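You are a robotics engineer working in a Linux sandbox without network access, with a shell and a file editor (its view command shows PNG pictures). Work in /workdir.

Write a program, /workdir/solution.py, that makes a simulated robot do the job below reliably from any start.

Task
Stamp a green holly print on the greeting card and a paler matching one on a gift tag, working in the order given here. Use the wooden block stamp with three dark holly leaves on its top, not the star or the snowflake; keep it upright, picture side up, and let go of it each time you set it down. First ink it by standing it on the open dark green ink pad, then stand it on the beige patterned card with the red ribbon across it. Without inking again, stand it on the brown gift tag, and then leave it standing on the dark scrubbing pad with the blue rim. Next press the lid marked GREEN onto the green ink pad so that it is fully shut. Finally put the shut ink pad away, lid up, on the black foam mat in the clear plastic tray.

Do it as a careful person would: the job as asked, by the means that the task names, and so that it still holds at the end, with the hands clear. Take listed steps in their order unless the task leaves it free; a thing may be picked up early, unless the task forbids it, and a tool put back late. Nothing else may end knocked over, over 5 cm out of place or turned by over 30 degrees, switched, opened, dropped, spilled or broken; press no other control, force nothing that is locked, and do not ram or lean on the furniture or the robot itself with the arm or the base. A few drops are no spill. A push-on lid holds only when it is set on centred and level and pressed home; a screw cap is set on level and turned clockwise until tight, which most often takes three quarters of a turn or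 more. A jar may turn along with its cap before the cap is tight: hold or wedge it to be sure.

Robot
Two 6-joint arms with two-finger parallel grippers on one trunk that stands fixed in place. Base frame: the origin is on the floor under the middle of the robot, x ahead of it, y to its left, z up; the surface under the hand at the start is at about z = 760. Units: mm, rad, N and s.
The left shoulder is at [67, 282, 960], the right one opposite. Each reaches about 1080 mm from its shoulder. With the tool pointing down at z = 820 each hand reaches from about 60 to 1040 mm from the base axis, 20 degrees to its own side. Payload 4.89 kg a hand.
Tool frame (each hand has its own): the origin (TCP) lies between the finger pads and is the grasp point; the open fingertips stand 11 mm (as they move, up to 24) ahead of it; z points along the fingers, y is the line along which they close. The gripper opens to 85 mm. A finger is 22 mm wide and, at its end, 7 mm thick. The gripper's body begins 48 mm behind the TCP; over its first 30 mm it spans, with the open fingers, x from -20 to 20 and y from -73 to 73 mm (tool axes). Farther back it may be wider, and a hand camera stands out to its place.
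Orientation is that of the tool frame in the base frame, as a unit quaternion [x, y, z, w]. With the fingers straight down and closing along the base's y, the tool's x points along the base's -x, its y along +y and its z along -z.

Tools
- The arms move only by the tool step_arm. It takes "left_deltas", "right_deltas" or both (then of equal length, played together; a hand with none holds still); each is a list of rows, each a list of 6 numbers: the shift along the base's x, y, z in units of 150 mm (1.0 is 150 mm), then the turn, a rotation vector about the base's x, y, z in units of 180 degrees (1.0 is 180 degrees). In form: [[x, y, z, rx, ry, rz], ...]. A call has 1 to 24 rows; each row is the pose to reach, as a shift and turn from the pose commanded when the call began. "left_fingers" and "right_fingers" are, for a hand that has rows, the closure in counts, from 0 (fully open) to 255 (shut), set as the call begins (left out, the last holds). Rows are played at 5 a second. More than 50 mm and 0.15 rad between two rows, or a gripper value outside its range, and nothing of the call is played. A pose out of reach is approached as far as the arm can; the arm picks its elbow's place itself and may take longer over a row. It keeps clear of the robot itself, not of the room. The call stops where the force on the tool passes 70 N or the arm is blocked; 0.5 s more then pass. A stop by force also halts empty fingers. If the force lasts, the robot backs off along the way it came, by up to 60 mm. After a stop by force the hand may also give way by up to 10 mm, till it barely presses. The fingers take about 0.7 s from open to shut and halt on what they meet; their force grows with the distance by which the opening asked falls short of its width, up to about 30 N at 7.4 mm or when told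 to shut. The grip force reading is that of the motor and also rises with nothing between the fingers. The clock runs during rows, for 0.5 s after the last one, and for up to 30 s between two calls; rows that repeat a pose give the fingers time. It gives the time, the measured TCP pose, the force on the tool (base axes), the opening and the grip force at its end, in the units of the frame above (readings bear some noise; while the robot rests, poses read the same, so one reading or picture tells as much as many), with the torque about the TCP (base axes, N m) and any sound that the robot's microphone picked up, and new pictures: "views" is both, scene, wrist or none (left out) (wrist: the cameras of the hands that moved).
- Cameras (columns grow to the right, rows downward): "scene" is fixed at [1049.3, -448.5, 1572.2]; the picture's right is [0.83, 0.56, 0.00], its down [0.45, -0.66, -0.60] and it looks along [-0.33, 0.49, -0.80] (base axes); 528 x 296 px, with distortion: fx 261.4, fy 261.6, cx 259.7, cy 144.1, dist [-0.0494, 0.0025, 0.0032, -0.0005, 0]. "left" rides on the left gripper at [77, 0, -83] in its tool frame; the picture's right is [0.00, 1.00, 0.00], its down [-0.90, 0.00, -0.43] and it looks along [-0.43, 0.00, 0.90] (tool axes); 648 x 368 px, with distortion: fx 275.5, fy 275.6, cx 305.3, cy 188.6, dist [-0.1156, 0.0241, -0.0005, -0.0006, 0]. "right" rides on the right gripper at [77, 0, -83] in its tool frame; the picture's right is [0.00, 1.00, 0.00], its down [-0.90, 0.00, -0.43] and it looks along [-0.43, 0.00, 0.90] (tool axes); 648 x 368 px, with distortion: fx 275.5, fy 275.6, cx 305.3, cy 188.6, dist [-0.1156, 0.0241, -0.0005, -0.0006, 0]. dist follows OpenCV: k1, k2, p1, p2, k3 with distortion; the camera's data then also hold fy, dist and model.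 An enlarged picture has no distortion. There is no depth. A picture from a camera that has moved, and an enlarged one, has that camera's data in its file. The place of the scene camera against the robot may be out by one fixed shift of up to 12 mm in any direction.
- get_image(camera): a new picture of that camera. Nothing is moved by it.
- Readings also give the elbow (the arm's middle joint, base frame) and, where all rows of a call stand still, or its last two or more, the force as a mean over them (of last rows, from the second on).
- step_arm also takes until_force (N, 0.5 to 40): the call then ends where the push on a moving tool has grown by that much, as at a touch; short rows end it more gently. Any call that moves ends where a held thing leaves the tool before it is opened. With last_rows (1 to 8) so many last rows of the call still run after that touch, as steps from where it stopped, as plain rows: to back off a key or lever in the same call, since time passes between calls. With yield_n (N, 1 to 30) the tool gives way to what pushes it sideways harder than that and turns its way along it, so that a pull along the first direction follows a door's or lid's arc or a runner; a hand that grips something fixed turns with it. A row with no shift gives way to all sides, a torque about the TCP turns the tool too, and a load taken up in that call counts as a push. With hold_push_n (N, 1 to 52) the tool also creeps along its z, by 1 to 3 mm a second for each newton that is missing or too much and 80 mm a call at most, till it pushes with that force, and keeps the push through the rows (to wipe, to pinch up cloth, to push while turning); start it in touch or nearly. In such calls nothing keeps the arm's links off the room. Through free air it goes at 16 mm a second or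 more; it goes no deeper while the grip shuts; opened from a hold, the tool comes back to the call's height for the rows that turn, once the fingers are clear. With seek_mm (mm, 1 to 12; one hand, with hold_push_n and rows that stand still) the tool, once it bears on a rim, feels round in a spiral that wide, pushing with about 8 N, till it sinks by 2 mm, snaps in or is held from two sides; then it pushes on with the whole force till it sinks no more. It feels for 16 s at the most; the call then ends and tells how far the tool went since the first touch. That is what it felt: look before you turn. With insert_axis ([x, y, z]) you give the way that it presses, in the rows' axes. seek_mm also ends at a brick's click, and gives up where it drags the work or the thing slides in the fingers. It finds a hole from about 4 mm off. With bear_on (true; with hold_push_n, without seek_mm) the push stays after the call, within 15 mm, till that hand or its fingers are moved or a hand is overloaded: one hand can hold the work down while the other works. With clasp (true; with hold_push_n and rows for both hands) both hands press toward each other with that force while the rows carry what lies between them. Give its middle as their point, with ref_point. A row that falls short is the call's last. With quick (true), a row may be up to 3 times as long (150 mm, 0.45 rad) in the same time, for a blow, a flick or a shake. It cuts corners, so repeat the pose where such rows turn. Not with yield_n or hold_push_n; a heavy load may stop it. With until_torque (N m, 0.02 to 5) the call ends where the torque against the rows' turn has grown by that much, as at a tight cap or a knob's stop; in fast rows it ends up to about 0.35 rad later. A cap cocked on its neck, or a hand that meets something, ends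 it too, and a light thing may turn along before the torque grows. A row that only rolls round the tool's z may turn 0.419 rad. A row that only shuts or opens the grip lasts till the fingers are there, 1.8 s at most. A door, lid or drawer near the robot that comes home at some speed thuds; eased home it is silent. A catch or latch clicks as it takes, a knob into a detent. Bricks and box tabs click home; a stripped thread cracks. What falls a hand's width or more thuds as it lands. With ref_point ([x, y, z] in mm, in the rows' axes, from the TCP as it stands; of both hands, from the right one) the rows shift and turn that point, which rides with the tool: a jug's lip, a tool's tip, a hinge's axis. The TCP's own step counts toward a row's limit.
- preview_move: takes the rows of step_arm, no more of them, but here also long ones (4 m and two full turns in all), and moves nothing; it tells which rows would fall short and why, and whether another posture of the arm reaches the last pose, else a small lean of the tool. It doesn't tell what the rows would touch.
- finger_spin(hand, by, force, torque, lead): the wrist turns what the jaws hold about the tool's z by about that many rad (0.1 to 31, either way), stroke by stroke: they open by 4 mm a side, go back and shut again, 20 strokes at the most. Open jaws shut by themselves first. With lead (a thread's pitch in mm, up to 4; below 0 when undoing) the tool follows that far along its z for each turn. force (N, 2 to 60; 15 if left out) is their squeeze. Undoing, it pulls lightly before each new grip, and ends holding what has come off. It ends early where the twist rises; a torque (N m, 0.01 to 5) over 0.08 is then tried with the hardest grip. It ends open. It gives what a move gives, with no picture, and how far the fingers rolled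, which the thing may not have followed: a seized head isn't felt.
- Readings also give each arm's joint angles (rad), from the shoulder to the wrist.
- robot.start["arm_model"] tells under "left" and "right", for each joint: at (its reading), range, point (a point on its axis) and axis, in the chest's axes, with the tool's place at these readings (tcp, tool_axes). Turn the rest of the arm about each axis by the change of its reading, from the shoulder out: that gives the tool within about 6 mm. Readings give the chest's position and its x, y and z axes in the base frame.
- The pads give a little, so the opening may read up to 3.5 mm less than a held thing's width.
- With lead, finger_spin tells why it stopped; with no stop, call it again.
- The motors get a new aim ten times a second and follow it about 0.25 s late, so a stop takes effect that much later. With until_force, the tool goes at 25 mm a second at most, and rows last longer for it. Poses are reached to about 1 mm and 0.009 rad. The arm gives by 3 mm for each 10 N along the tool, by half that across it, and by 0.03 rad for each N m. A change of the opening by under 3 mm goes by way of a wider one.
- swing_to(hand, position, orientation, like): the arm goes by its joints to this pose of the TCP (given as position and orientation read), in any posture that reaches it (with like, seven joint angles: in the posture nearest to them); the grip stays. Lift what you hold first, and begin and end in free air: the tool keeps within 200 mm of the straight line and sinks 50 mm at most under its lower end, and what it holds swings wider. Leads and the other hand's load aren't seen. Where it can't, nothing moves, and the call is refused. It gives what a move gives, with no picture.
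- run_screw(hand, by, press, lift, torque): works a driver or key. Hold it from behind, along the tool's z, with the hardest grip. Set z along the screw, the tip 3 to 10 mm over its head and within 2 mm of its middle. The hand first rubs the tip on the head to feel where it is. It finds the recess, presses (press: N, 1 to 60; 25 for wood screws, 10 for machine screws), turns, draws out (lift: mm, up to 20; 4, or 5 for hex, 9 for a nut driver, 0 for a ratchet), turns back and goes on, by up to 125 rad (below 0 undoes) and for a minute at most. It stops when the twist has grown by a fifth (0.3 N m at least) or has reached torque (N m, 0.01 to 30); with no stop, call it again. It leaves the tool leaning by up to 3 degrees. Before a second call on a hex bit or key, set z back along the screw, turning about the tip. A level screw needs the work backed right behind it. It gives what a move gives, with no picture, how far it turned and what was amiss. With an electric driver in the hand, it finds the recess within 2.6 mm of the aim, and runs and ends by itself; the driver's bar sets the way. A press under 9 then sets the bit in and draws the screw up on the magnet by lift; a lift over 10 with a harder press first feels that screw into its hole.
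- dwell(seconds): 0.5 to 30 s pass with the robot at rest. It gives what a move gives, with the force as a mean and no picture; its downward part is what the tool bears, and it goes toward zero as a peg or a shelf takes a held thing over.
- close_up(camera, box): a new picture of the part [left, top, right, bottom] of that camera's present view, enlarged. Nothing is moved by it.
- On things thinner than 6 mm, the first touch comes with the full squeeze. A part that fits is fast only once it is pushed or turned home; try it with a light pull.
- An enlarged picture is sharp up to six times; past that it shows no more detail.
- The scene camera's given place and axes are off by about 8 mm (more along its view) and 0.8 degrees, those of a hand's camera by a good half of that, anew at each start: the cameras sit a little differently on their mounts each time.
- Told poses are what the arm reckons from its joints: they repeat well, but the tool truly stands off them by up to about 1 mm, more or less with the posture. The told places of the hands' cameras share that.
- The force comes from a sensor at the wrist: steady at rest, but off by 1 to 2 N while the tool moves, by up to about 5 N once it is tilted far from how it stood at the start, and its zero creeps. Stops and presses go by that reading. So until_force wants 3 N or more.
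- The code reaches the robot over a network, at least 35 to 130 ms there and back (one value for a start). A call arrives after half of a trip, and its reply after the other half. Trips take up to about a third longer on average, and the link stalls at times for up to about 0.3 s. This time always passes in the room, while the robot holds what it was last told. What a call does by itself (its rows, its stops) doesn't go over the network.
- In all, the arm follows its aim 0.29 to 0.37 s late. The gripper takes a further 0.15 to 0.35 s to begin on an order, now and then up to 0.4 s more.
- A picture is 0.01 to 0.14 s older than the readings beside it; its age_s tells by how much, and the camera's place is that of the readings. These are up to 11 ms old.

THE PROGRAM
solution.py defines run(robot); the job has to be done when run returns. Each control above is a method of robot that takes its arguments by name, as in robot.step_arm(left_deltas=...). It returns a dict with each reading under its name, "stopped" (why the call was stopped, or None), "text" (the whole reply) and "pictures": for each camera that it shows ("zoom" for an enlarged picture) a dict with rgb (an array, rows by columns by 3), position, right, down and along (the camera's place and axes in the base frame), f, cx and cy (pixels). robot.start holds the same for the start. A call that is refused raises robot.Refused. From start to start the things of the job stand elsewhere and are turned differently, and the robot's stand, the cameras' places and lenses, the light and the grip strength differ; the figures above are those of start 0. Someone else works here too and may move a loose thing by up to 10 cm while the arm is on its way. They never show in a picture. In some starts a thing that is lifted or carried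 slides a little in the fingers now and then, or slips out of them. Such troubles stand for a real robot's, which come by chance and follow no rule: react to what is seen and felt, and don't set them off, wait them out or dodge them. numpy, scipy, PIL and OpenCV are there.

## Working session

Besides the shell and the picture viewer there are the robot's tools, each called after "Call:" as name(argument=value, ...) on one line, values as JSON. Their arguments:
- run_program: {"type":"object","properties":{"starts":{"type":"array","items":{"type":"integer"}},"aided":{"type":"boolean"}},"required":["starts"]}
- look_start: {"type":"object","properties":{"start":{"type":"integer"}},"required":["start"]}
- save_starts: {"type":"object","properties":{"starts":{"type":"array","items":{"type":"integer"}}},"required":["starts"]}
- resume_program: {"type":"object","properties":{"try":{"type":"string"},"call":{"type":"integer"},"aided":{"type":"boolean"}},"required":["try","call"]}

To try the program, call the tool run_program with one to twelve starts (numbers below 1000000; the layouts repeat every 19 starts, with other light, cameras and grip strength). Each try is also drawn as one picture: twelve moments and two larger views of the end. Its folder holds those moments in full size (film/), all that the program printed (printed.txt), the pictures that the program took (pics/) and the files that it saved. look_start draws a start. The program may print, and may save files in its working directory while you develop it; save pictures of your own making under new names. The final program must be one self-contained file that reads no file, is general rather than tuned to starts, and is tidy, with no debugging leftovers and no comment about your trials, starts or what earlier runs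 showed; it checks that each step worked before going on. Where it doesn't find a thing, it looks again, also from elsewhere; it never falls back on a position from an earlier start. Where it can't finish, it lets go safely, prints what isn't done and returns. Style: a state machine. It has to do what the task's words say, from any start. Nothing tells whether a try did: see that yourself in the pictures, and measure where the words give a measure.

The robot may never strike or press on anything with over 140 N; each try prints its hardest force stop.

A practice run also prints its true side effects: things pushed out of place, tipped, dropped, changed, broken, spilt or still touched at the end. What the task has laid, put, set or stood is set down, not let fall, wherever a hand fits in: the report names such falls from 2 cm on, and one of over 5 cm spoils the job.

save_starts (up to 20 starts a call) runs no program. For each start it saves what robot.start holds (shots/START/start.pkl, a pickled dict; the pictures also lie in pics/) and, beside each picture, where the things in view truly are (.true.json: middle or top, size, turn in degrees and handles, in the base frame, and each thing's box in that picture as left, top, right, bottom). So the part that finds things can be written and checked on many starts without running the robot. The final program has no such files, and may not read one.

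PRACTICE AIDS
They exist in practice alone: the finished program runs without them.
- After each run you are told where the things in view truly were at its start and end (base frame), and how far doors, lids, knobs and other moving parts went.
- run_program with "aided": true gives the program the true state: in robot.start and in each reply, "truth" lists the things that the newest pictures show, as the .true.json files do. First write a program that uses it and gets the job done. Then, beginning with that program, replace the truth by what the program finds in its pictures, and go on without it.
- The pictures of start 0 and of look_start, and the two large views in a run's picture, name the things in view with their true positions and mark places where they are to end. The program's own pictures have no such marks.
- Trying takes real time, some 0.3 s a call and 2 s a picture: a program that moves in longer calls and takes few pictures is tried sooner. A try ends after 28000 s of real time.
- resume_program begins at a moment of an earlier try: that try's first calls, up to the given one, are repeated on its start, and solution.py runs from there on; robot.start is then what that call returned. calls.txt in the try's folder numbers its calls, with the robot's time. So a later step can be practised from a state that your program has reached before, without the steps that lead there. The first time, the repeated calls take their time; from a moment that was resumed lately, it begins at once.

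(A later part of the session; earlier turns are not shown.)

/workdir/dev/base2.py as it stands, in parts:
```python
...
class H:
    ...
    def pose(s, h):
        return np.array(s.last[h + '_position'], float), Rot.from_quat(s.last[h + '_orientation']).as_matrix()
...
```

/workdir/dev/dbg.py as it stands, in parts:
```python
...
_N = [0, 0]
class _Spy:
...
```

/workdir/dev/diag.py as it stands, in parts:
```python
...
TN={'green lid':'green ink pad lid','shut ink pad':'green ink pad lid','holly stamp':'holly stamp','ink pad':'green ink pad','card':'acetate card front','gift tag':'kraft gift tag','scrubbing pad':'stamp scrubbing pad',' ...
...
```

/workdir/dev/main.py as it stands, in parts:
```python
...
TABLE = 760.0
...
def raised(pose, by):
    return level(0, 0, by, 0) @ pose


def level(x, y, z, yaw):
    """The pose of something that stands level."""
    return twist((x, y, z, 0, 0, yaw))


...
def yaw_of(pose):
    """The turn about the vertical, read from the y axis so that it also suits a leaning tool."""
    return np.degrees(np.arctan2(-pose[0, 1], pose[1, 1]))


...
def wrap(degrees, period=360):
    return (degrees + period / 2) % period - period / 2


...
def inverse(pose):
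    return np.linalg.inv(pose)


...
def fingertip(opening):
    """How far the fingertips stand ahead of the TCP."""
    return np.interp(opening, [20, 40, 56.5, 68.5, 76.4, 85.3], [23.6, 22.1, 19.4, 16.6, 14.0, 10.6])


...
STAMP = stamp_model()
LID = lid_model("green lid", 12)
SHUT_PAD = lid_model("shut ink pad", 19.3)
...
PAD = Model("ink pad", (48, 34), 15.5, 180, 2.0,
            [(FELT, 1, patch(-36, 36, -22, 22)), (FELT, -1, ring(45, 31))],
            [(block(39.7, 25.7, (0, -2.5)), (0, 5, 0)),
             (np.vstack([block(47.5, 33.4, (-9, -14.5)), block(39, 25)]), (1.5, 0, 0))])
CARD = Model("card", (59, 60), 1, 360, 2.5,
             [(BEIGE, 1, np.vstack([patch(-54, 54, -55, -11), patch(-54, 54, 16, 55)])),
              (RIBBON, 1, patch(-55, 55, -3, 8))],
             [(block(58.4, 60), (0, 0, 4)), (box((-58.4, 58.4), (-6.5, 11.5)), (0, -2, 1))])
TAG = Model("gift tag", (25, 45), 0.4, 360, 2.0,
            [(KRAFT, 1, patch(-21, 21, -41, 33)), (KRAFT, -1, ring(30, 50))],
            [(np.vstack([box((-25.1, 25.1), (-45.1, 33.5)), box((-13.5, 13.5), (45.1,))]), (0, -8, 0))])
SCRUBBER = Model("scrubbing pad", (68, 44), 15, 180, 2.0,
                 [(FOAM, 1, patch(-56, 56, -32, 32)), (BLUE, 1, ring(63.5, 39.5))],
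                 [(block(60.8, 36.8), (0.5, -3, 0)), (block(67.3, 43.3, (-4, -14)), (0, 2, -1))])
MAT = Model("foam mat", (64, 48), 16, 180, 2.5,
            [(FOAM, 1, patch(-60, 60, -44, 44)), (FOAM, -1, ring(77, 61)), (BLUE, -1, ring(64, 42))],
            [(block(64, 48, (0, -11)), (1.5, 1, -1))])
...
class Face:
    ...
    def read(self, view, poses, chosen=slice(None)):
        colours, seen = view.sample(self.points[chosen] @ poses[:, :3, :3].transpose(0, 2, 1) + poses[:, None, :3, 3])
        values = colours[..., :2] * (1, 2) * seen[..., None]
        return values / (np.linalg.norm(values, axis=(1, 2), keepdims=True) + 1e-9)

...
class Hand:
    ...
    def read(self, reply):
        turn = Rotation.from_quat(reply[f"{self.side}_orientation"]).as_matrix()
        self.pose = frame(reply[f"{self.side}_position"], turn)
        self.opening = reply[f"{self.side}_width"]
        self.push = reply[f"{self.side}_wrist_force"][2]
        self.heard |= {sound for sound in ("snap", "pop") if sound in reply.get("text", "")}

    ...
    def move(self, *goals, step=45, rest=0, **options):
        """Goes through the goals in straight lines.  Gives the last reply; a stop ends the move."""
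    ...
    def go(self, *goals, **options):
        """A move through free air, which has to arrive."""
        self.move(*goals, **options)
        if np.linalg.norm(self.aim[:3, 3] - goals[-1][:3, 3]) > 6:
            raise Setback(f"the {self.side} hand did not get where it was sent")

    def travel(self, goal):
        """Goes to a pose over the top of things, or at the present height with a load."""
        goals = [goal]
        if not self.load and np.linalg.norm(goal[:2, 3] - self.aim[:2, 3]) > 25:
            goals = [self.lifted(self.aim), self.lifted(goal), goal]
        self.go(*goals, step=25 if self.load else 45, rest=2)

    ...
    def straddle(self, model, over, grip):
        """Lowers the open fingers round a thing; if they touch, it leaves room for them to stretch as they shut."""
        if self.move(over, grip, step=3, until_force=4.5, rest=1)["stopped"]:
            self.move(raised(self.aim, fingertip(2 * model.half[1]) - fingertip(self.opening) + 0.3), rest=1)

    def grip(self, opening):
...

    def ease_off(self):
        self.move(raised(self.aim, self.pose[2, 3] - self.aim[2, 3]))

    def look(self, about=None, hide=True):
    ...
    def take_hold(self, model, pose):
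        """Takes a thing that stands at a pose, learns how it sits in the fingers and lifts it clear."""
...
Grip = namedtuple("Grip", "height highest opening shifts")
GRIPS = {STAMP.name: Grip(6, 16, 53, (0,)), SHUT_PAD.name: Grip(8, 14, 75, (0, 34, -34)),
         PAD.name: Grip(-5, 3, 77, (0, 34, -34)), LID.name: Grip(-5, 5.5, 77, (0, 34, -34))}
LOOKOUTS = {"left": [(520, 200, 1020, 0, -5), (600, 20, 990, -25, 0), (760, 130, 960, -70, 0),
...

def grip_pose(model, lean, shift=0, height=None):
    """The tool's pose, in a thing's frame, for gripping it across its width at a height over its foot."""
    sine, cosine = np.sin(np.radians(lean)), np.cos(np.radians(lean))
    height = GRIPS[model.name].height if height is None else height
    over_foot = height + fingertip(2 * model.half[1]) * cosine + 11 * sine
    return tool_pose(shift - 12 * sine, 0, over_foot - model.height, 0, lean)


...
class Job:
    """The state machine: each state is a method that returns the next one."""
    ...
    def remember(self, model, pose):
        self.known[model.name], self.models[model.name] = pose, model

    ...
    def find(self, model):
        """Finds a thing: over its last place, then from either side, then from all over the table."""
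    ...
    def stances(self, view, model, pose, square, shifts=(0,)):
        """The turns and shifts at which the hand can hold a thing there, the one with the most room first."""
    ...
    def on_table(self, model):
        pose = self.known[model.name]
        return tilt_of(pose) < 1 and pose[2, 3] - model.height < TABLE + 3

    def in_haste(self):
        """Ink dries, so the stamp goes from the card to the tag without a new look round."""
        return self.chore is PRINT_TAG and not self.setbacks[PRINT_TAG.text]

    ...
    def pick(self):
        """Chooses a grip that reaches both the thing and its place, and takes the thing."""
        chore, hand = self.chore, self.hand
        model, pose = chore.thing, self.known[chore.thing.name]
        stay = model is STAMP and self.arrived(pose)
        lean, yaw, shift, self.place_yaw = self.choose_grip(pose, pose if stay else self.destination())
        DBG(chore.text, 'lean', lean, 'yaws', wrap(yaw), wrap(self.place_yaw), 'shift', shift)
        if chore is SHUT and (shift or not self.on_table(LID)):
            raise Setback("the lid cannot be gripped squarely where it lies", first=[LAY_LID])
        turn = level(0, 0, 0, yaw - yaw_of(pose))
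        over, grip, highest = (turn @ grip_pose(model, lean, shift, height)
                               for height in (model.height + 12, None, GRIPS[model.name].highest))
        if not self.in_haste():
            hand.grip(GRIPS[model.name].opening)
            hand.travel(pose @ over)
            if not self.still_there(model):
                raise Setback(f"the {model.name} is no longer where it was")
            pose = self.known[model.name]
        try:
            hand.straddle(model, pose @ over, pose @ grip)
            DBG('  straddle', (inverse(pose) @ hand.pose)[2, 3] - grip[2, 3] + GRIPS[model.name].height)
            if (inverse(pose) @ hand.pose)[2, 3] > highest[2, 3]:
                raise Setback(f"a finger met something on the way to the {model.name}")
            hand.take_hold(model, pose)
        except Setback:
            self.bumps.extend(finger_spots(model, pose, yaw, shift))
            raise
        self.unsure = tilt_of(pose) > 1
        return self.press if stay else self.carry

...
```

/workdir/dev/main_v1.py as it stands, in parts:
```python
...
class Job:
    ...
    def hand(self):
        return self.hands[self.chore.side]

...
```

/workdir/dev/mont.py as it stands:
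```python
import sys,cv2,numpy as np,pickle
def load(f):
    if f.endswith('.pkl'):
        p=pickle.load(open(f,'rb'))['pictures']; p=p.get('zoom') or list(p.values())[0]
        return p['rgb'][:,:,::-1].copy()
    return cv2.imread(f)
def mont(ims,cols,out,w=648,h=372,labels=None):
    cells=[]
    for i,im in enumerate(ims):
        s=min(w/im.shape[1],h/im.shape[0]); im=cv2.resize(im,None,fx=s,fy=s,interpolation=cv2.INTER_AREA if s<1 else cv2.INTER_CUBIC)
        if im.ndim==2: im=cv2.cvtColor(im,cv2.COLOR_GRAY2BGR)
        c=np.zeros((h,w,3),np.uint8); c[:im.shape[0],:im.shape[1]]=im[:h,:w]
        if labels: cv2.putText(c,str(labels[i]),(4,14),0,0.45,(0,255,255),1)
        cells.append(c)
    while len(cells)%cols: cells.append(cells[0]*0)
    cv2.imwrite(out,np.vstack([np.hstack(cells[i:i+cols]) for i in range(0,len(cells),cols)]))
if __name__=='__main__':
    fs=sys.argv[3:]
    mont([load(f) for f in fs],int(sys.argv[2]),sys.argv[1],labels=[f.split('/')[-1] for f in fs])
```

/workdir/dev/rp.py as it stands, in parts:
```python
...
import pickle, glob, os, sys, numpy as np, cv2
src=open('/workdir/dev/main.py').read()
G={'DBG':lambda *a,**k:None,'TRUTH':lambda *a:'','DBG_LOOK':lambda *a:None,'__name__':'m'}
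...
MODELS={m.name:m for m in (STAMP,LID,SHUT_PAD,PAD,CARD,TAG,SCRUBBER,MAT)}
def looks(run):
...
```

```bash
cd /workdir; python3 dev/sum.py 034 | cut -c1-420; grep -B14 -A3 "Setback" runs/034_start36/log.txt | grep -v azimuth | cut -c1-150;  grep -B12 "Setback" runs/034_start61/log.txt | grep -v azimuth | cut -c1-150
```

```text
034_start11 bear 11 12 11 11 13 | print [62, 23] | touch ['1.50 err [0.49 1.28]'] snap ["{'snap'} 0.20"] [] | lean 0,0,0,0,0,0,0, room ['80'] tips -3.4 7.5 8.1
    low 111:still card 0.39;
034_start36 bear 10 11 12 9 12 | print [37, 24] | touch ['1.40 err [0.23 -0.10]'] snap ["{'snap'} 0.30"] [] | lean 0,0,12,12,0,0,0,0, room ['81'] tips -2.7 7.6 8.0
    low 37:still holly sta -0.13;
    err 37:still holly sta 74.4 -38.8 -1.0;
    slides [('141', '1.01 2.33 -1.90', '0.96')]
    37 !! Setback: the holly stamp is no longer where it was
    49   not seen holly stamp
034_start57 bear 11 10 11 10 12 | print [50, 19] | touch ['1.41 err [0.30 -0.03]'] snap ["{'snap'} -0.11"] [] | lean 6,18,18,0,18,6,0, room ['80'] tips -0.1 7.6 7.4
034_start61 bear 11 11 11 10 14 | print [51, 18] | touch ['1.30 err [-0.15 0.38]'] snap ["{'snap'} 0.20"] [] | lean 0,6,6,0,0,0,0,0, room ['81', '81'] tips 0.7 7.1 7.7 8.1
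    slides [('48', '-0.21 3.74 0.69', '0.98'), ('184', '0.26 3.84 0.46', '0.96')]
    265 !! Setback: the shut ink pad slipped out of the fingers
23 mount [2.79 1.94 12.84 -0.30 -0.27 -0.11] [('green', 7, 0.96, 'err [0.19 -0.88] -0.0'), ('scrub', 1, 0.93, 'err [-0.29 -0.20] -0.1'), ('ink p', 3, 
23 prepare ink the stamp
25     . l 10 [925.2 181.3 884.8] [-0.40 -0.60 0.00] 85.00 
27   spot ink pad [911.0 185.2 775.5] 77.60 q 0.86 shown 1.00 dz -0.24 tilt 0.00 err [0.01 -0.85] -0.4
29     . l 11 [658.7 254.6 884.9] [-0.20 -0.10 -0.10] 85.00 
31   spot holly stamp [644.2 258.2 784.0] 112.14 q 0.95 shown 1.00 dz -1.31 tilt 0.00 err [0.17 -0.83] 0.1
31 pick ink the stamp
33 ink the stamp lean 0 yaws -67.86 -14.28 shift 0
34     . l 1 [658.8 254.6 884.9] [0.30 0.10 0.10] 53.00 
35     . l 9 [644.0 258.4 818.1] [0.00 -0.40 0.60] 53.00 
37   still holly stamp [0.24 -0.01 -0.09] q -0.13 shown 1.00 tilt 0.00 err [74.4 -38.8] -1.0
37 !! Setback: the holly stamp is no longer where it was
37 recover ink the stamp
39     . l 1 [644.0 258.4 818.1] [-0.20 -0.10 0.30] 59.30 
40     . l 3 [643.9 258.4 843.2] [0.00 -0.10 -0.20] 59.30 
253     . l 17 [920.0 219.3 807.1] [0.10 0.40 0.10] 75.20 
255   still shut ink pad [-0.43 0.28 -0.09] q 0.87 shown 1.00 tilt 0.00 err [-0.52 -0.97] -0.3
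256     . l 10 [920.1 219.2 783.8] [0.10 -0.30 0.40] 75.20 
256   straddle 7.08
257     . l 1 [920.1 219.2 784.0] [0.10 0.10 0.30] 68.00 
259   hold shut ink pad q 0.82 vs centred [0.05 -1.23 0.25] err [-1.11 0.08] -0.3
260     . l 2 [919.9 219.1 789.9] [0.20 0.80 -0.90] 68.00 
261     . l 1 [919.9 219.1 789.7] [0.40 0.70 -0.80] 68.00 
261 carry bring the shut ink pad within reach of both hands t=261.9
262     . l 5 [919.8 219.4 821.7] [0.00 0.50 -0.90] 68.00 
263   slide [0.04 0.12 0.08] like 0.99 err [-0.37 -0.67 2.22] tilt 0.3 true 0
265     . l 14 [716.3 202.4 818.4] [1.20 0.30 -1.20] 0.00 stopped in row 8 (left hand): the held thing left the tool; the commanded pose is now the 
265 !! Setback: the shut ink pad slipped out of the fingers
```

```bash
cd /workdir; for s in 11 36 57 61; do grep -B4 -A5 "hold green lid" runs/034_start$s/log.txt | grep -v azimuth | cut -c1-130; done
```

```text
207   still green lid [-0.05 0.47 0.06] q 0.89 shown 1.00 tilt 0.00 err [-0.36 0.33] 0.0
208     . l 12 [750.1 160.1 773.3] [-1.00 0.90 3.90] 77.60 
208   straddle -3.42
209     . l 1 [750.9 160.1 776.5] [2.40 0.00 9.20] 68.00 
211   hold green lid q 0.87 vs centred [0.01 -0.19 0.11] err [-0.29 0.34] -0.1
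212     . l 2 [749.3 160.2 777.3] [0.20 0.30 -0.20] 68.00 
213     . l 1 [749.3 160.2 777.3] [0.00 0.20 -0.10] 68.00 
213 carry press the lid onto the ink pad t=200.1
214     . l 5 [749.4 160.3 814.2] [-0.20 0.30 -0.60] 68.00 
215   slide [0.03 0.16 0.04] like 0.99 err [0.21 0.57 0.54] tilt 0.0 true 0
241   still green lid [-0.14 0.07 0.02] q 0.90 shown 1.00 tilt 0.00 err [0.11 -0.82] -0.0
242     . l 12 [800.5 158.8 774.0] [-0.80 1.40 4.10] 77.60 
242   straddle -2.72
243     . l 1 [800.9 158.7 776.9] [-1.90 1.10 9.60] 67.90 
245   hold green lid q 0.89 vs centred [0.06 -0.31 -0.20] err [-0.41 -0.76] -0.2
246     . l 2 [800.8 158.7 777.7] [0.30 0.90 -1.00] 67.90 
247     . l 1 [800.8 158.7 777.7] [0.10 0.20 -0.90] 67.90 
247 carry press the lid onto the ink pad t=229.1
248     . l 5 [800.0 159.3 814.7] [-0.20 0.50 -1.20] 67.90 
249   slide [-0.01 0.23 0.03] like 0.99 err [-0.31 -0.17 -0.43] tilt 0.0 true 0
239     . l 12 [849.4 214.5 776.0] [0.00 0.60 0.50] 77.20 stopped in row 12 (left hand): the force on the tool changed by as much 
240     . l 2 [849.2 214.5 779.2] [0.30 0.60 -0.20] 77.20 
240   straddle -0.10
241     . l 1 [849.1 214.5 779.2] [0.20 0.50 -0.20] 67.90 
243   hold green lid q 0.62 vs centred [-0.88 0.24 0.07] err [-0.68 -0.51] -0.2
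244     . l 2 [849.3 214.3 785.2] [0.30 0.60 -0.70] 67.90 
245     . l 1 [849.3 214.3 785.2] [0.10 0.50 -0.30] 67.90 
245 carry press the lid onto the ink pad t=228.1
246     . l 5 [849.5 214.5 817.3] [0.10 0.50 -0.40] 67.90 
247   slide [0.04 0.11 0.06] like 0.99 err [-0.28 -0.50 -0.01] tilt 0.1 true 0
212     . l 12 [800.0 210.0 774.3] [-0.60 0.60 1.00] 77.20 stopped in row 12 (left hand): the force on the tool changed by as much
213     . l 2 [799.7 210.2 777.4] [-0.20 0.30 -0.10] 77.20 
213   straddle 0.68
214     . l 1 [799.7 210.2 777.4] [-0.70 0.60 -0.30] 68.00 
216   hold green lid q 0.88 vs centred [0.12 -0.96 0.42] err [-0.27 -0.42] -0.3
217     . l 2 [799.7 209.9 783.4] [0.10 0.40 -0.20] 68.00 
218     . l 1 [799.7 209.9 783.3] [-0.50 0.10 -0.40] 68.00 
218 carry press the lid onto the ink pad t=217.3
219     . l 5 [799.5 210.0 815.3] [0.20 0.30 -0.50] 68.00 
220   slide [0.04 0.10 0.05] like 0.99 err [-0.49 -0.57 -0.20] tilt 0.2 true 0
```

```bash
cd /workdir; python3 - <<'E'
p='dev/main.py'; s=open(p).read()
def R(a,b,n=1):
    global s
    assert s.count(a)==n,(a,s.count(a)); s=s.replace(a,b)
R('''        if self.move(over, grip, step=3, until_force=4.5, rest=1)["stopped"]:
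            self.move(raised(self.aim, fingertip(2 * model.half[1]) - fingertip(self.opening) + 0.3), rest=1)
''','''        free = self.push
        if self.move(over, grip, step=3, until_force=4.5, rest=1)["stopped"] or self.push > free + 2:
            self.ease_off(fingertip(2 * model.half[1]) - fingertip(self.opening) + 0.3)
''')
R('''    def ease_off(self):
        self.move(raised(self.aim, self.pose[2, 3] - self.aim[2, 3]))
''','''    def ease_off(self, gap=0):
        """Takes the push away, and rises by a gap."""
        self.move(raised(self.aim, self.pose[2, 3] - self.aim[2, 3] + gap))
''')
R("Grip(-5, 3,","Grip(-6, 3,"); R("Grip(-5, 5.5,","Grip(-6, 5.5,")
open(p,'w').write(s)
E
cat > dev/res.py <<'E'
"""usage: res.py RUN CALL 'CHORES' 'dropped names' ['extra code'] -> writes solution.py for resume_program"""
import sys; sys.path.insert(0,'/workdir/dev')
from diag import *
run,call,chores,dropped=sys.argv[1],int(sys.argv[2]),sys.argv[3],sys.argv[4]
L=[m for m in looks(run)]; cal={m['side']:(m['mount'].tolist(),m['table_colour'].tolist()) for m in L if m['call']<=call and abs(m['mount']).max()>0}
T=[m for m in L if m['call']>call][0]['truth']
known={}
for n,model in MODELS.items():
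    t=T.get(TN[n])
    if t and n!='foam mat' and (n=='shut ink pad')==(not any(c in chores for c in('SHUT,','INK','PRINT'))) or n in('holly stamp','card','gift tag','scrubbing pad'):
        known[n]=(*t['centre'][:2],float(t['foot_top_z'][1]) if n=='holly stamp' else TABLE+model.height,t['yaw'])
code='''
def run(robot):
    import builtins
    global print
    def print(*a): builtins.print(*a); open('log.txt', 'a').write('%%d !! %%s\\n' %% (_N[0], ' '.join(map(str, a))))
    spy=_Spy(robot); spy.start={**robot.start,**robot.dwell(seconds=0.5)}
    job=Job(spy); M={m.name:m for m in (STAMP,LID,SHUT_PAD,PAD,CARD,TAG,SCRUBBER,MAT)}
    for side,(m,c) in %r.items():
        job.hands[side].mount,job.hands[side].table_colour=np.array(m),np.array(c); job.surveyed.add(side)
    for n,p in %r.items(): job.remember(M[n],level(*p))
    job.chores=[%s]; job.dropped=set(%r)
    %s
    job.run()
'''%(cal,known,chores,[d for d in dropped.split(',') if d],sys.argv[5] if len(sys.argv)>5 else '')
open('/workdir/solution.py','w').write(open('/workdir/dev/main.py').read()+open('/workdir/dev/dbg.py').read()+code)
print(known.keys())
E
python3 dev/res.py 032_start36 300 'SHUT,HAND_OVER' 'green lid' 'job.find(PAD)'
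```

```text
dict_keys(['holly stamp', 'green lid', 'ink pad', 'card', 'gift tag', 'scrubbing pad'])
```

Call:
resume_program(try="032_start36", call=300, aided=true)

```text
start 36: the program crashed; ended at 318 s after 20 calls; force stops 0; side effects: none; picture: runs/035_start36/film.png
truly, at the start (base frame, mm): holly stamp middle [644.0, 259.0, 772.0], turned 112.0 degrees; green ink pad middle [911.0, 186.0, 768.0], turned 78.0 degrees; acetate card front middle [895.0, -82.0, 761.0], turned -137.0 degrees; kraft gift tag middle [729.0, 39.0, 760.0], turned -87.0 degrees; stamp scrubbing pad middle [616.0, -16.0, 767.0], turned -91.0 degrees; black foam stamping mat middle [855.0, -285.0, 770.0], turned -103.0 degrees; cream gift tag middle [585.0, -140.0, 760.0], turned 7.0 degrees; scalloped stamp block middle [430.0, -150.0, 772.0], turned -90.0 degrees; pearl sticker sheet middle [749.0, -158.0, 760.0], turned -100.0 degrees; gem sticker sheet middle [735.0, -88.0, 760.0], turned -72.0 degrees; felt ink blender middle [582.0, 350.0, 793.0], turned -90.0 degrees; gold border sticker middle [753.0, -84.0, 761.0], turned -72.0 degrees; star stamp middle [450.0, 250.0, 772.0], turned -90.0 degrees; square stamp block middle [690.0, 165.0, 766.0], turned -99.0 degrees; white card blank middle [603.0, -385.0, 760.0], turned 1.0 degrees; snowflake stamp middle [450.0, 350.0, 772.0], turned -90.0 degrees
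truly, at the end (base frame, mm): holly stamp middle [616.0, -16.0, 787.0], turned 179.0 degrees; green ink pad middle [505.0, 94.0, 768.0], turned 145.0 degrees; acetate card front middle [895.0, -82.0, 761.0], turned -137.0 degrees; kraft gift tag middle [729.0, 38.0, 760.0], turned -87.0 degrees; stamp scrubbing pad middle [616.0, -16.0, 767.0], turned -91.0 degrees; black foam stamping mat middle [855.0, -285.0, 770.0], turned -103.0 degrees; square stamp block middle [690.0, 165.0, 766.0], turned -99.0 degrees; stamping platform lid middle [730.0, 390.0, 780.0], turned to -0.2 degrees (shut 0.0, open 115.0); greeting cling stamp middle [725.0, 390.0, 775.0], turned -90.0 degrees; stamping platform middle [730.0, 390.0, 772.0], turned -90.0 degrees; felt ink blender middle [582.0, 350.0, 793.0], turned -90.0 degrees; gold ink pad lid middle [960.0, 315.0, 773.0], turned -93.0 degrees; gold ink pad middle [960.0, 315.0, 768.0], turned -93.0 degrees; white card blank middle [603.0, -385.0, 760.0], turned 1.0 degrees; white foam tape roll middle [400.0, -550.0, 766.0], turned -90.0 degrees; green ink pad lid middle [505.0, 94.0, 775.0], turned -36.0 degrees
truly, parts that move: stamping platform lid turns from 0 (shut) to 115 (open) degrees: -0.2 at the start, -0.2 to -0.2 on the way, -0.2 at the end; stamp cleaner pump slides from 0 (shut) to 6 (open) mm: -0 at the start, -0 to -0 on the way, -0 at the end; heat tool switch slides from 0 (shut) to 8 (open) mm: 0 at the start, 0 to 0 on the way, 0 at the end
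Traceback (most recent call last):
  File "solution.py", line 1352, in run
    job.find(PAD)
    ~~~~~~~~^^^^^
  File "solution.py", line 867, in find
    raise Setback(f"the {model.name} is not to be seen")
<run_path>.Setback: the ink pad is not to be seen
```

```bash
cd /workdir; grep -v "azimuth\|    \. \|lean?" runs/035*/log.txt | grep "!!\|straddle\|shift\|touch\|snap\|hold\|slide" | cut -c1-130; python3 dev/res.py 032_start61 221 'FETCH_PAD,SHUT,HAND_OVER' 'ink pad'
```

```text
dict_keys(['holly stamp', 'green lid', 'ink pad', 'card', 'gift tag', 'scrubbing pad'])
```

Call:
resume_program(try="032_start61", call=221, aided=true)

```text
start 61: the program ran to its end; ended at 311 s after 88 calls; force stops 0; side effects: none; picture: runs/036_start61/film.png
truly, at the start (base frame, mm): holly stamp middle [838.0, 318.0, 772.0], turned 0.0 degrees; green ink pad middle [920.0, 220.0, 768.0], turned -90.0 degrees; acetate card front middle [895.0, -32.0, 761.0], turned -137.0 degrees; kraft gift tag middle [636.0, 120.0, 760.0], turned -104.0 degrees; stamp scrubbing pad middle [563.0, 7.0, 767.0], turned 179.0 degrees; black foam stamping mat middle [855.0, -235.0, 770.0], turned -103.0 degrees; felt ink blender middle [582.0, 400.0, 793.0], turned -90.0 degrees; scalloped stamp block middle [430.0, -100.0, 772.0], turned -90.0 degrees; cream gift tag middle [585.0, -90.0, 760.0], turned 7.0 degrees; stamping platform lid middle [730.0, 440.0, 780.0], turned to -0.2 degrees (shut 0.0, open 115.0); greeting cling stamp middle [725.0, 440.0, 775.0], turned -90.0 degrees; white card blank middle [603.0, -335.0, 760.0], turned 1.0 degrees; stamping platform middle [730.0, 440.0, 772.0], turned -90.0 degrees; eraser middle [580.0, 490.0, 766.0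], turned -70.0 degrees; square stamp block middle [690.0, 215.0, 766.0], turned -99.0 degrees; embossing machine crank middle [775.0, 606.0, 906.0], turned to 0.0 degrees (shut 0.0, open 360.0)
truly, at the end (base frame, mm): holly stamp middle [562.0, 8.0, 787.0], turned 88.0 degrees; green ink pad middle [525.0, 185.0, 768.0], turned -26.0 degrees; acetate card front middle [895.0, -33.0, 761.0], turned -137.0 degrees; kraft gift tag middle [636.0, 120.0, 760.0], turned -104.0 degrees; stamp scrubbing pad middle [563.0, 7.0, 767.0], turned 179.0 degrees; black foam stamping mat middle [855.0, -235.0, 770.0], turned -103.0 degrees; green ink pad lid middle [525.0, 185.0, 773.0], turned -26.0 degrees; star stamp middle [450.0, 300.0, 772.0], turned -90.0 degrees; square stamp block middle [690.0, 215.0, 766.0], turned -99.0 degrees; felt ink blender middle [582.0, 400.0, 793.0], turned -90.0 degrees; snowflake stamp middle [450.0, 400.0, 772.0], turned -90.0 degrees; white foam tape roll middle [400.0, -500.0, 766.0], turned -90.0 degrees; white card blank middle [603.0, -335.0, 760.0], turned 1.0 degrees; stamp cleaner pump middle [710.0, -575.0, 897.0], slid to -0.0 (shut 0.0, open 6.0); cream gift tag middle [585.0, -90.0, 760.0], turned 7.0 degrees; heat tool switch middle [585.0, -619.0, 811.0], slid to 0.0 (shut 0.0, open 8.0)
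truly, parts that move: stamping platform lid turns from 0 (shut) to 115 (open) degrees: -0.2 at the start, -0.2 to -0.2 on the way, -0.2 at the end; embossing machine crank turns from 0 (shut) to 360 (open) degrees: 0 at the start, 0 to 0 on the way, 0 at the end; stamp cleaner pump slides from 0 (shut) to 6 (open) mm: -0 at the start, -0 to -0 on the way, -0 at the end; heat tool switch slides from 0 (shut) to 8 (open) mm: 0 at the start, 0 to 0 on the way, 0 at the end
```

```bash
cd /workdir; grep -v "azimuth\|    \. \|lean?" runs/036*/log.txt | grep "!!\|straddle\|shift\|touch\|snap\|hold" | cut -c1-130; python3 - <<'E'
p='dev/main.py'; s=open(p).read()
def R(a,b,n=1):
    global s
    assert s.count(a)==n,(a,s.count(a)); s=s.replace(a,b)
R('''def grip_pose(model, lean, shift=0, height=None):''','''def grip_pose(model, lean, shift, height):''')
R('''    height = GRIPS[model.name].height if height is None else height
''','')
R('''        turn = level(0, 0, 0, yaw - yaw_of(pose))
        over, grip, highest = (turn @ grip_pose(model, lean, shift, height)
                               for height in (model.height + 12, None, GRIPS[model.name].highest))
        if not self.in_haste():
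            hand.grip(GRIPS[model.name].opening)
''','''        plan = GRIPS[model.name]
        lowest = plan.height if self.on_table(model) else max(plan.height, 0.5)
        over, grip, highest = (level(0, 0, 0, yaw - yaw_of(pose)) @ grip_pose(model, lean, shift, height)
                               for height in (model.height + 12, lowest, plan.highest))
        if not self.in_haste():
            hand.grip(plan.opening)
''')
R("- grip[2, 3] + GRIPS[model.name].height)","- grip[2, 3] + lowest)")
open(p,'w').write(s)
E
python3 dev/res.py 032_start36 300 'SHUT,HAND_OVER' 'green lid' 'job.views[PAD.name]=job.hand.look()'
```

```text
12 bring the ink pad to a free piece of table lean 0 yaws -54.24 -25.35 shift 0
19   straddle -0.18
22   hold ink pad q 0.83 vs centred [0.56 -0.55 -0.28] err [-1.16 -0.00] 0.8
49 press the lid onto the ink pad lean 0 yaws -90.01 -25.92 shift 0
55   straddle 0.68
58   hold green lid q 0.88 vs centred [0.34 -1.14 0.13] err [-0.23 -0.45] -0.1
74   touch early 1.40 err [-0.03 -2.06] -0.5
75   snap {'snap'} 0.10
dict_keys(['holly stamp', 'green lid', 'ink pad', 'card', 'gift tag', 'scrubbing pad'])
```

Call:
resume_program(try="032_start36", call=300, aided=true)

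```text
start 36: the program ran to its end; ended at 387 s after 114 calls; force stops 0; side effects: none; picture: runs/037_start36/film.png
truly, at the start (base frame, mm): holly stamp middle [644.0, 259.0, 772.0], turned 112.0 degrees; green ink pad middle [911.0, 186.0, 768.0], turned 78.0 degrees; acetate card front middle [895.0, -82.0, 761.0], turned -137.0 degrees; kraft gift tag middle [729.0, 39.0, 760.0], turned -87.0 degrees; stamp scrubbing pad middle [616.0, -16.0, 767.0], turned -91.0 degrees; black foam stamping mat middle [855.0, -285.0, 770.0], turned -103.0 degrees; cream gift tag middle [585.0, -140.0, 760.0], turned 7.0 degrees; scalloped stamp block middle [430.0, -150.0, 772.0], turned -90.0 degrees; pearl sticker sheet middle [749.0, -158.0, 760.0], turned -100.0 degrees; gem sticker sheet middle [735.0, -88.0, 760.0], turned -72.0 degrees; felt ink blender middle [582.0, 350.0, 793.0], turned -90.0 degrees; gold border sticker middle [753.0, -84.0, 761.0], turned -72.0 degrees; star stamp middle [450.0, 250.0, 772.0], turned -90.0 degrees; square stamp block middle [690.0, 165.0, 766.0], turned -99.0 degrees; white card blank middle [603.0, -385.0, 760.0], turned 1.0 degrees; snowflake stamp middle [450.0, 350.0, 772.0], turned -90.0 degrees
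truly, at the end (base frame, mm): holly stamp middle [616.0, -16.0, 787.0], turned 179.0 degrees; green ink pad middle [505.0, 94.0, 768.0], turned 145.0 degrees; acetate card front middle [895.0, -82.0, 761.0], turned -137.0 degrees; kraft gift tag middle [729.0, 38.0, 760.0], turned -87.0 degrees; stamp scrubbing pad middle [616.0, -16.0, 767.0], turned -91.0 degrees; black foam stamping mat middle [855.0, -285.0, 770.0], turned -103.0 degrees; green ink pad lid middle [505.0, 94.0, 773.0], turned -35.0 degrees; star stamp middle [450.0, 250.0, 772.0], turned -90.0 degrees; square stamp block middle [690.0, 165.0, 766.0], turned -99.0 degrees; cream gift tag middle [585.0, -140.0, 760.0], turned 7.0 degrees; scalloped stamp block middle [430.0, -150.0, 772.0], turned -90.0 degrees; white card blank middle [603.0, -385.0, 760.0], turned 1.0 degrees; felt ink blender middle [582.0, 350.0, 793.0], turned -90.0 degrees; snowflake stamp middle [450.0, 350.0, 772.0], turned -90.0 degrees; white foam tape roll middle [400.0, -550.0, 766.0], turned -90.0 degrees; gem sticker sheet middle [735.0, -88.0, 760.0], turned -72.0 degrees
truly, parts that move: stamping platform lid turns from 0 (shut) to 115 (open) degrees: -0.2 at the start, -0.2 to -0.2 on the way, -0.2 at the end; embossing machine crank turns from 0 (shut) to 360 (open) degrees: 0 at the start, 0 to 0 on the way, 0 at the end; stamp cleaner pump slides from 0 (shut) to 6 (open) mm: -0 at the start, -0 to -0 on the way, -0 at the end
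Setback: the lid cannot be gripped squarely where it lies
```

```bash
cd /workdir; grep -v "azimuth\|    \. \|lean?" runs/037*/log.txt | grep "!!\|straddle\|shift\|touch\|snap\|hold\|spot\|not seen" | cut -c1-130; python3 dev/res.py 032_start61 440 'SHUT,HAND_OVER' 'green lid' 'job.views[PAD.name]=job.hand.look()'
```

```text
5   not seen green lid
8   not seen green lid
11   not seen green lid
14   spot green lid [505.1 92.8 780.2] -35.66 q 0.82 shown 1.00 dz 0.00 tilt 0.00 err [0.08 -1.21] 0.3
18   spot green lid [505.0 92.9 780.3] -35.76 q 0.82 shown 1.00 dz 0.00 tilt 0.00 err [-0.01 -1.05] 0.2
21 press the lid onto the ink pad lean 0 yaws -35.76 -35.00 shift 0
21 !! Setback: the lid cannot be gripped squarely where it lies
27   spot green lid [505.0 92.9 780.2] -35.76 q 0.83 shown 1.00 dz 0.00 tilt 0.00 err [-0.01 -1.09] 0.2
33 lay the lid on a free piece of table lean 0 yaws -35.76 -47.33 shift 0
39   straddle 0.70
42   hold green lid q 0.79 vs centred [-0.16 -0.69 -0.02] err [0.57 -1.29] -0.5
63   spot ink pad [504.4 92.6 775.5] 144.89 q 0.86 shown 1.00 dz 0.05 tilt 0.00 err [0.39 -0.45] -0.1
67   spot green lid [444.5 -9.19 772.0] -47.17 q 0.81 shown 1.00 dz -0.37 tilt 0.00 err [0.47 -1.19] -0.2
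70 press the lid onto the ink pad lean 0 yaws -47.17 -35.11 shift 0
76   straddle 0.28
79   hold green lid q 0.90 vs centred [-0.04 -0.72 0.05] err [0.38 -0.96] -0.2
100   touch early 1.66 err [-0.36 -0.50] -0.1
101   snap {'snap'} 0.25
110   spot shut ink pad [504.8 92.8 779.3] -35.08 q 0.82 shown 1.00 dz -0.47 tilt 0.00 err [-0.17 -1.19] -0.1
dict_keys(['holly stamp', 'green lid', 'ink pad', 'card', 'gift tag', 'scrubbing pad'])
```

Call:
resume_program(try="032_start61", call=440, aided=true)

```text
start 61: the program ran to its end; ended at 565 s after 142 calls; force stops 0; side effects: none; picture: runs/038_start61/film.png
truly, at the start (base frame, mm): holly stamp middle [838.0, 318.0, 772.0], turned 0.0 degrees; green ink pad middle [920.0, 220.0, 768.0], turned -90.0 degrees; acetate card front middle [895.0, -32.0, 761.0], turned -137.0 degrees; kraft gift tag middle [636.0, 120.0, 760.0], turned -104.0 degrees; stamp scrubbing pad middle [563.0, 7.0, 767.0], turned 179.0 degrees; black foam stamping mat middle [855.0, -235.0, 770.0], turned -103.0 degrees; felt ink blender middle [582.0, 400.0, 793.0], turned -90.0 degrees; scalloped stamp block middle [430.0, -100.0, 772.0], turned -90.0 degrees; cream gift tag middle [585.0, -90.0, 760.0], turned 7.0 degrees; stamping platform lid middle [730.0, 440.0, 780.0], turned to -0.2 degrees (shut 0.0, open 115.0); greeting cling stamp middle [725.0, 440.0, 775.0], turned -90.0 degrees; white card blank middle [603.0, -335.0, 760.0], turned 1.0 degrees; stamping platform middle [730.0, 440.0, 772.0], turned -90.0 degrees; eraser middle [580.0, 490.0, 766.0], turned -70.0 degrees; square stamp block middle [690.0, 215.0, 766.0], turned -99.0 degrees; embossing machine crank middle [775.0, 606.0, 906.0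], turned to 0.0 degrees (shut 0.0, open 360.0)
truly, at the end (base frame, mm): holly stamp middle [562.0, 8.0, 787.0], turned 88.0 degrees; green ink pad middle [441.0, 107.0, 768.0], turned -37.0 degrees; acetate card front middle [895.0, -33.0, 761.0], turned -137.0 degrees; kraft gift tag middle [636.0, 120.0, 760.0], turned -104.0 degrees; stamp scrubbing pad middle [563.0, 7.0, 767.0], turned 179.0 degrees; black foam stamping mat middle [855.0, -235.0, 770.0], turned -103.0 degrees; green ink pad lid middle [441.0, 107.0, 773.0], turned -37.0 degrees; scalloped stamp block middle [430.0, -100.0, 772.0], turned -90.0 degrees; star stamp middle [450.0, 300.0, 772.0], turned -90.0 degrees; cream gift tag middle [585.0, -90.0, 760.0], turned 7.0 degrees; white foam tape roll middle [400.0, -500.0, 766.0], turned -90.0 degrees; white card blank middle [603.0, -335.0, 760.0], turned 1.0 degrees; square stamp block middle [691.0, 215.0, 766.0], turned -99.0 degrees; stamp cleaner pump middle [710.0, -575.0, 897.0], slid to -0.0 (shut 0.0, open 6.0); heat tool switch middle [585.0, -619.0, 811.0], slid to 0.0 (shut 0.0, open 8.0); snowflake stamp middle [450.0, 400.0, 772.0], turned -90.0 degrees
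truly, parts that move: stamping platform lid turns from 0 (shut) to 115 (open) degrees: -0.2 at the start, -0.2 to -0.2 on the way, -0.2 at the end; embossing machine crank turns from 0 (shut) to 360 (open) degrees: 0 at the start, 0 to 0 on the way, 0 at the end; stamp cleaner pump slides from 0 (shut) to 6 (open) mm: -0 at the start, -0 to -0 on the way, -0 at the end; heat tool switch slides from 0 (shut) to 8 (open) mm: 0 at the start, 0 to 0 on the way, 0 at the end
Setback: the lid cannot be gripped squarely where it lies
Setback: the lid came down on the rim of the ink pad
Setback: the lid came down on the rim of the ink pad
```

```bash
cd /workdir; grep -v "azimuth\|    \. \|lean?" runs/038*/log.txt | grep "!!\|straddle\|shift\|touch\|snap\|hold\|spot\|not seen" | cut -c1-130
```

```text
5   not seen green lid
8   not seen green lid
11   not seen green lid
14   spot green lid [440.1 114.4 783.9] -37.47 q 0.79 shown 1.00 dz 0.00 tilt 8.09 err [0.15 -0.64] -0.5
18   spot green lid [439.6 114.3 783.2] -37.14 q 0.88 shown 1.00 dz 0.00 tilt 6.92 err [-0.44 -0.73] -0.1
21 press the lid onto the ink pad lean 0 yaws -37.14 -38.00 shift 0
21 !! Setback: the lid cannot be gripped squarely where it lies
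27   spot green lid [439.6 114.2 783.4] -37.15 q 0.85 shown 1.00 dz 0.00 tilt 7.00 err [-0.39 -0.77] -0.2
33 lay the lid on a free piece of table lean 0 yaws -37.15 -24.76 shift 0
39   straddle 0.20
42   hold green lid q 0.75 vs centred [-0.16 -0.66 -0.17] err [-0.20 -0.27] -0.5
63   spot ink pad [440.4 106.7 775.5] -36.63 q 0.85 shown 1.00 dz 0.24 tilt 0.00 err [-0.64 -1.30] 0.4
67   spot green lid [531.9 185.9 772.0] -25.16 q 0.81 shown 1.00 dz -0.23 tilt 0.00 err [-0.09 -1.06] -0.2
70 press the lid onto the ink pad lean 0 yaws -25.16 -36.63 shift 0
76   straddle 0.58
79   hold green lid q 0.88 vs centred [-0.12 -0.59 0.22] err [0.59 -1.32] -0.3
100   touch early 3.24 err [0.16 -1.08] 0.4
100 !! Setback: the lid came down on the rim of the ink pad
114   touch early 3.25 err [0.19 -0.94] 0.4
114 !! Setback: the lid came down on the rim of the ink pad
128   touch early 1.45 err [-0.87 -1.05] -0.2
129   snap {'snap'} 0.04
138   spot shut ink pad [440.3 105.4 779.3] -37.12 q 0.81 shown 1.00 dz -0.28 tilt 0.00 err [-0.66 -1.60] -0.1
```

```bash
cd /workdir; sed -i 's/(0, 34, -34)/(0, 38, -38)/g' dev/main.py; cat >> dev/dbg.py <<'E'
def misplace(job, model, goal, gap):
    job.find(model); p=job.known[model.name]; h=job.hand; G=GRIPS[model.name]
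    yaw=job.stances(job.views[model.name],model,p,180)[0][0]
    t=p@level(0,0,0,yaw-yaw_of(p)); over=t@grip_pose(model,0,0,model.height+12)
    h.grip(G.opening); h.travel(over); h.straddle(model,over,t@grip_pose(model,0,0,G.height)); h.take_hold(model,p)
    goal=level(*goal[:2],TABLE+model.height,yaw_of(p)+wrap(goal[2]-yaw_of(p),180))
    h.go(raised(h.aim,32)); h.go(raised(goal,38)@inverse(h.hold),step=30); h.go(raised(goal,gap)@inverse(h.hold),rest=2)
    h.load=None; h.grip(G.opening); h.go(raised(h.aim,40)); job.remember(model,goal); job.dropped.add(model.name)
E
python3 - <<'E'
import sys; sys.path.insert(0,'/workdir/dev')
from rp import *
print([m['truth'].get('square stamp block') for m in looks('034_start57')][3])
E
grep -m1 "mount" runs/034_start57/log.txt | cut -c1-20;  grep -m1 "mount" runs/032_start44/log.txt | cut -c1-20
python3 dev/res.py 034_start57 25 'SHUT,HAND_OVER,PUT_AWAY' '' 'job.find(PAD); misplace(job,LID,(740+61.5*0.9877,215-61.5*0.1564,-99),15); DBG("!! staged")'
```

```text
{'name': 'square stamp block', 'centre': [740.0, 215.0, 766.0], 'size': [60.0, 60.0, 13.0], 'yaw': -99.0, 'tilt': 0, 'foot_top_z': [760.0, 773.0]}
23 mount [-3.37 -0.1
23 mount [-0.75 0.54
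dict_keys(['holly stamp', 'green lid', 'ink pad', 'card', 'gift tag', 'scrubbing pad'])
```

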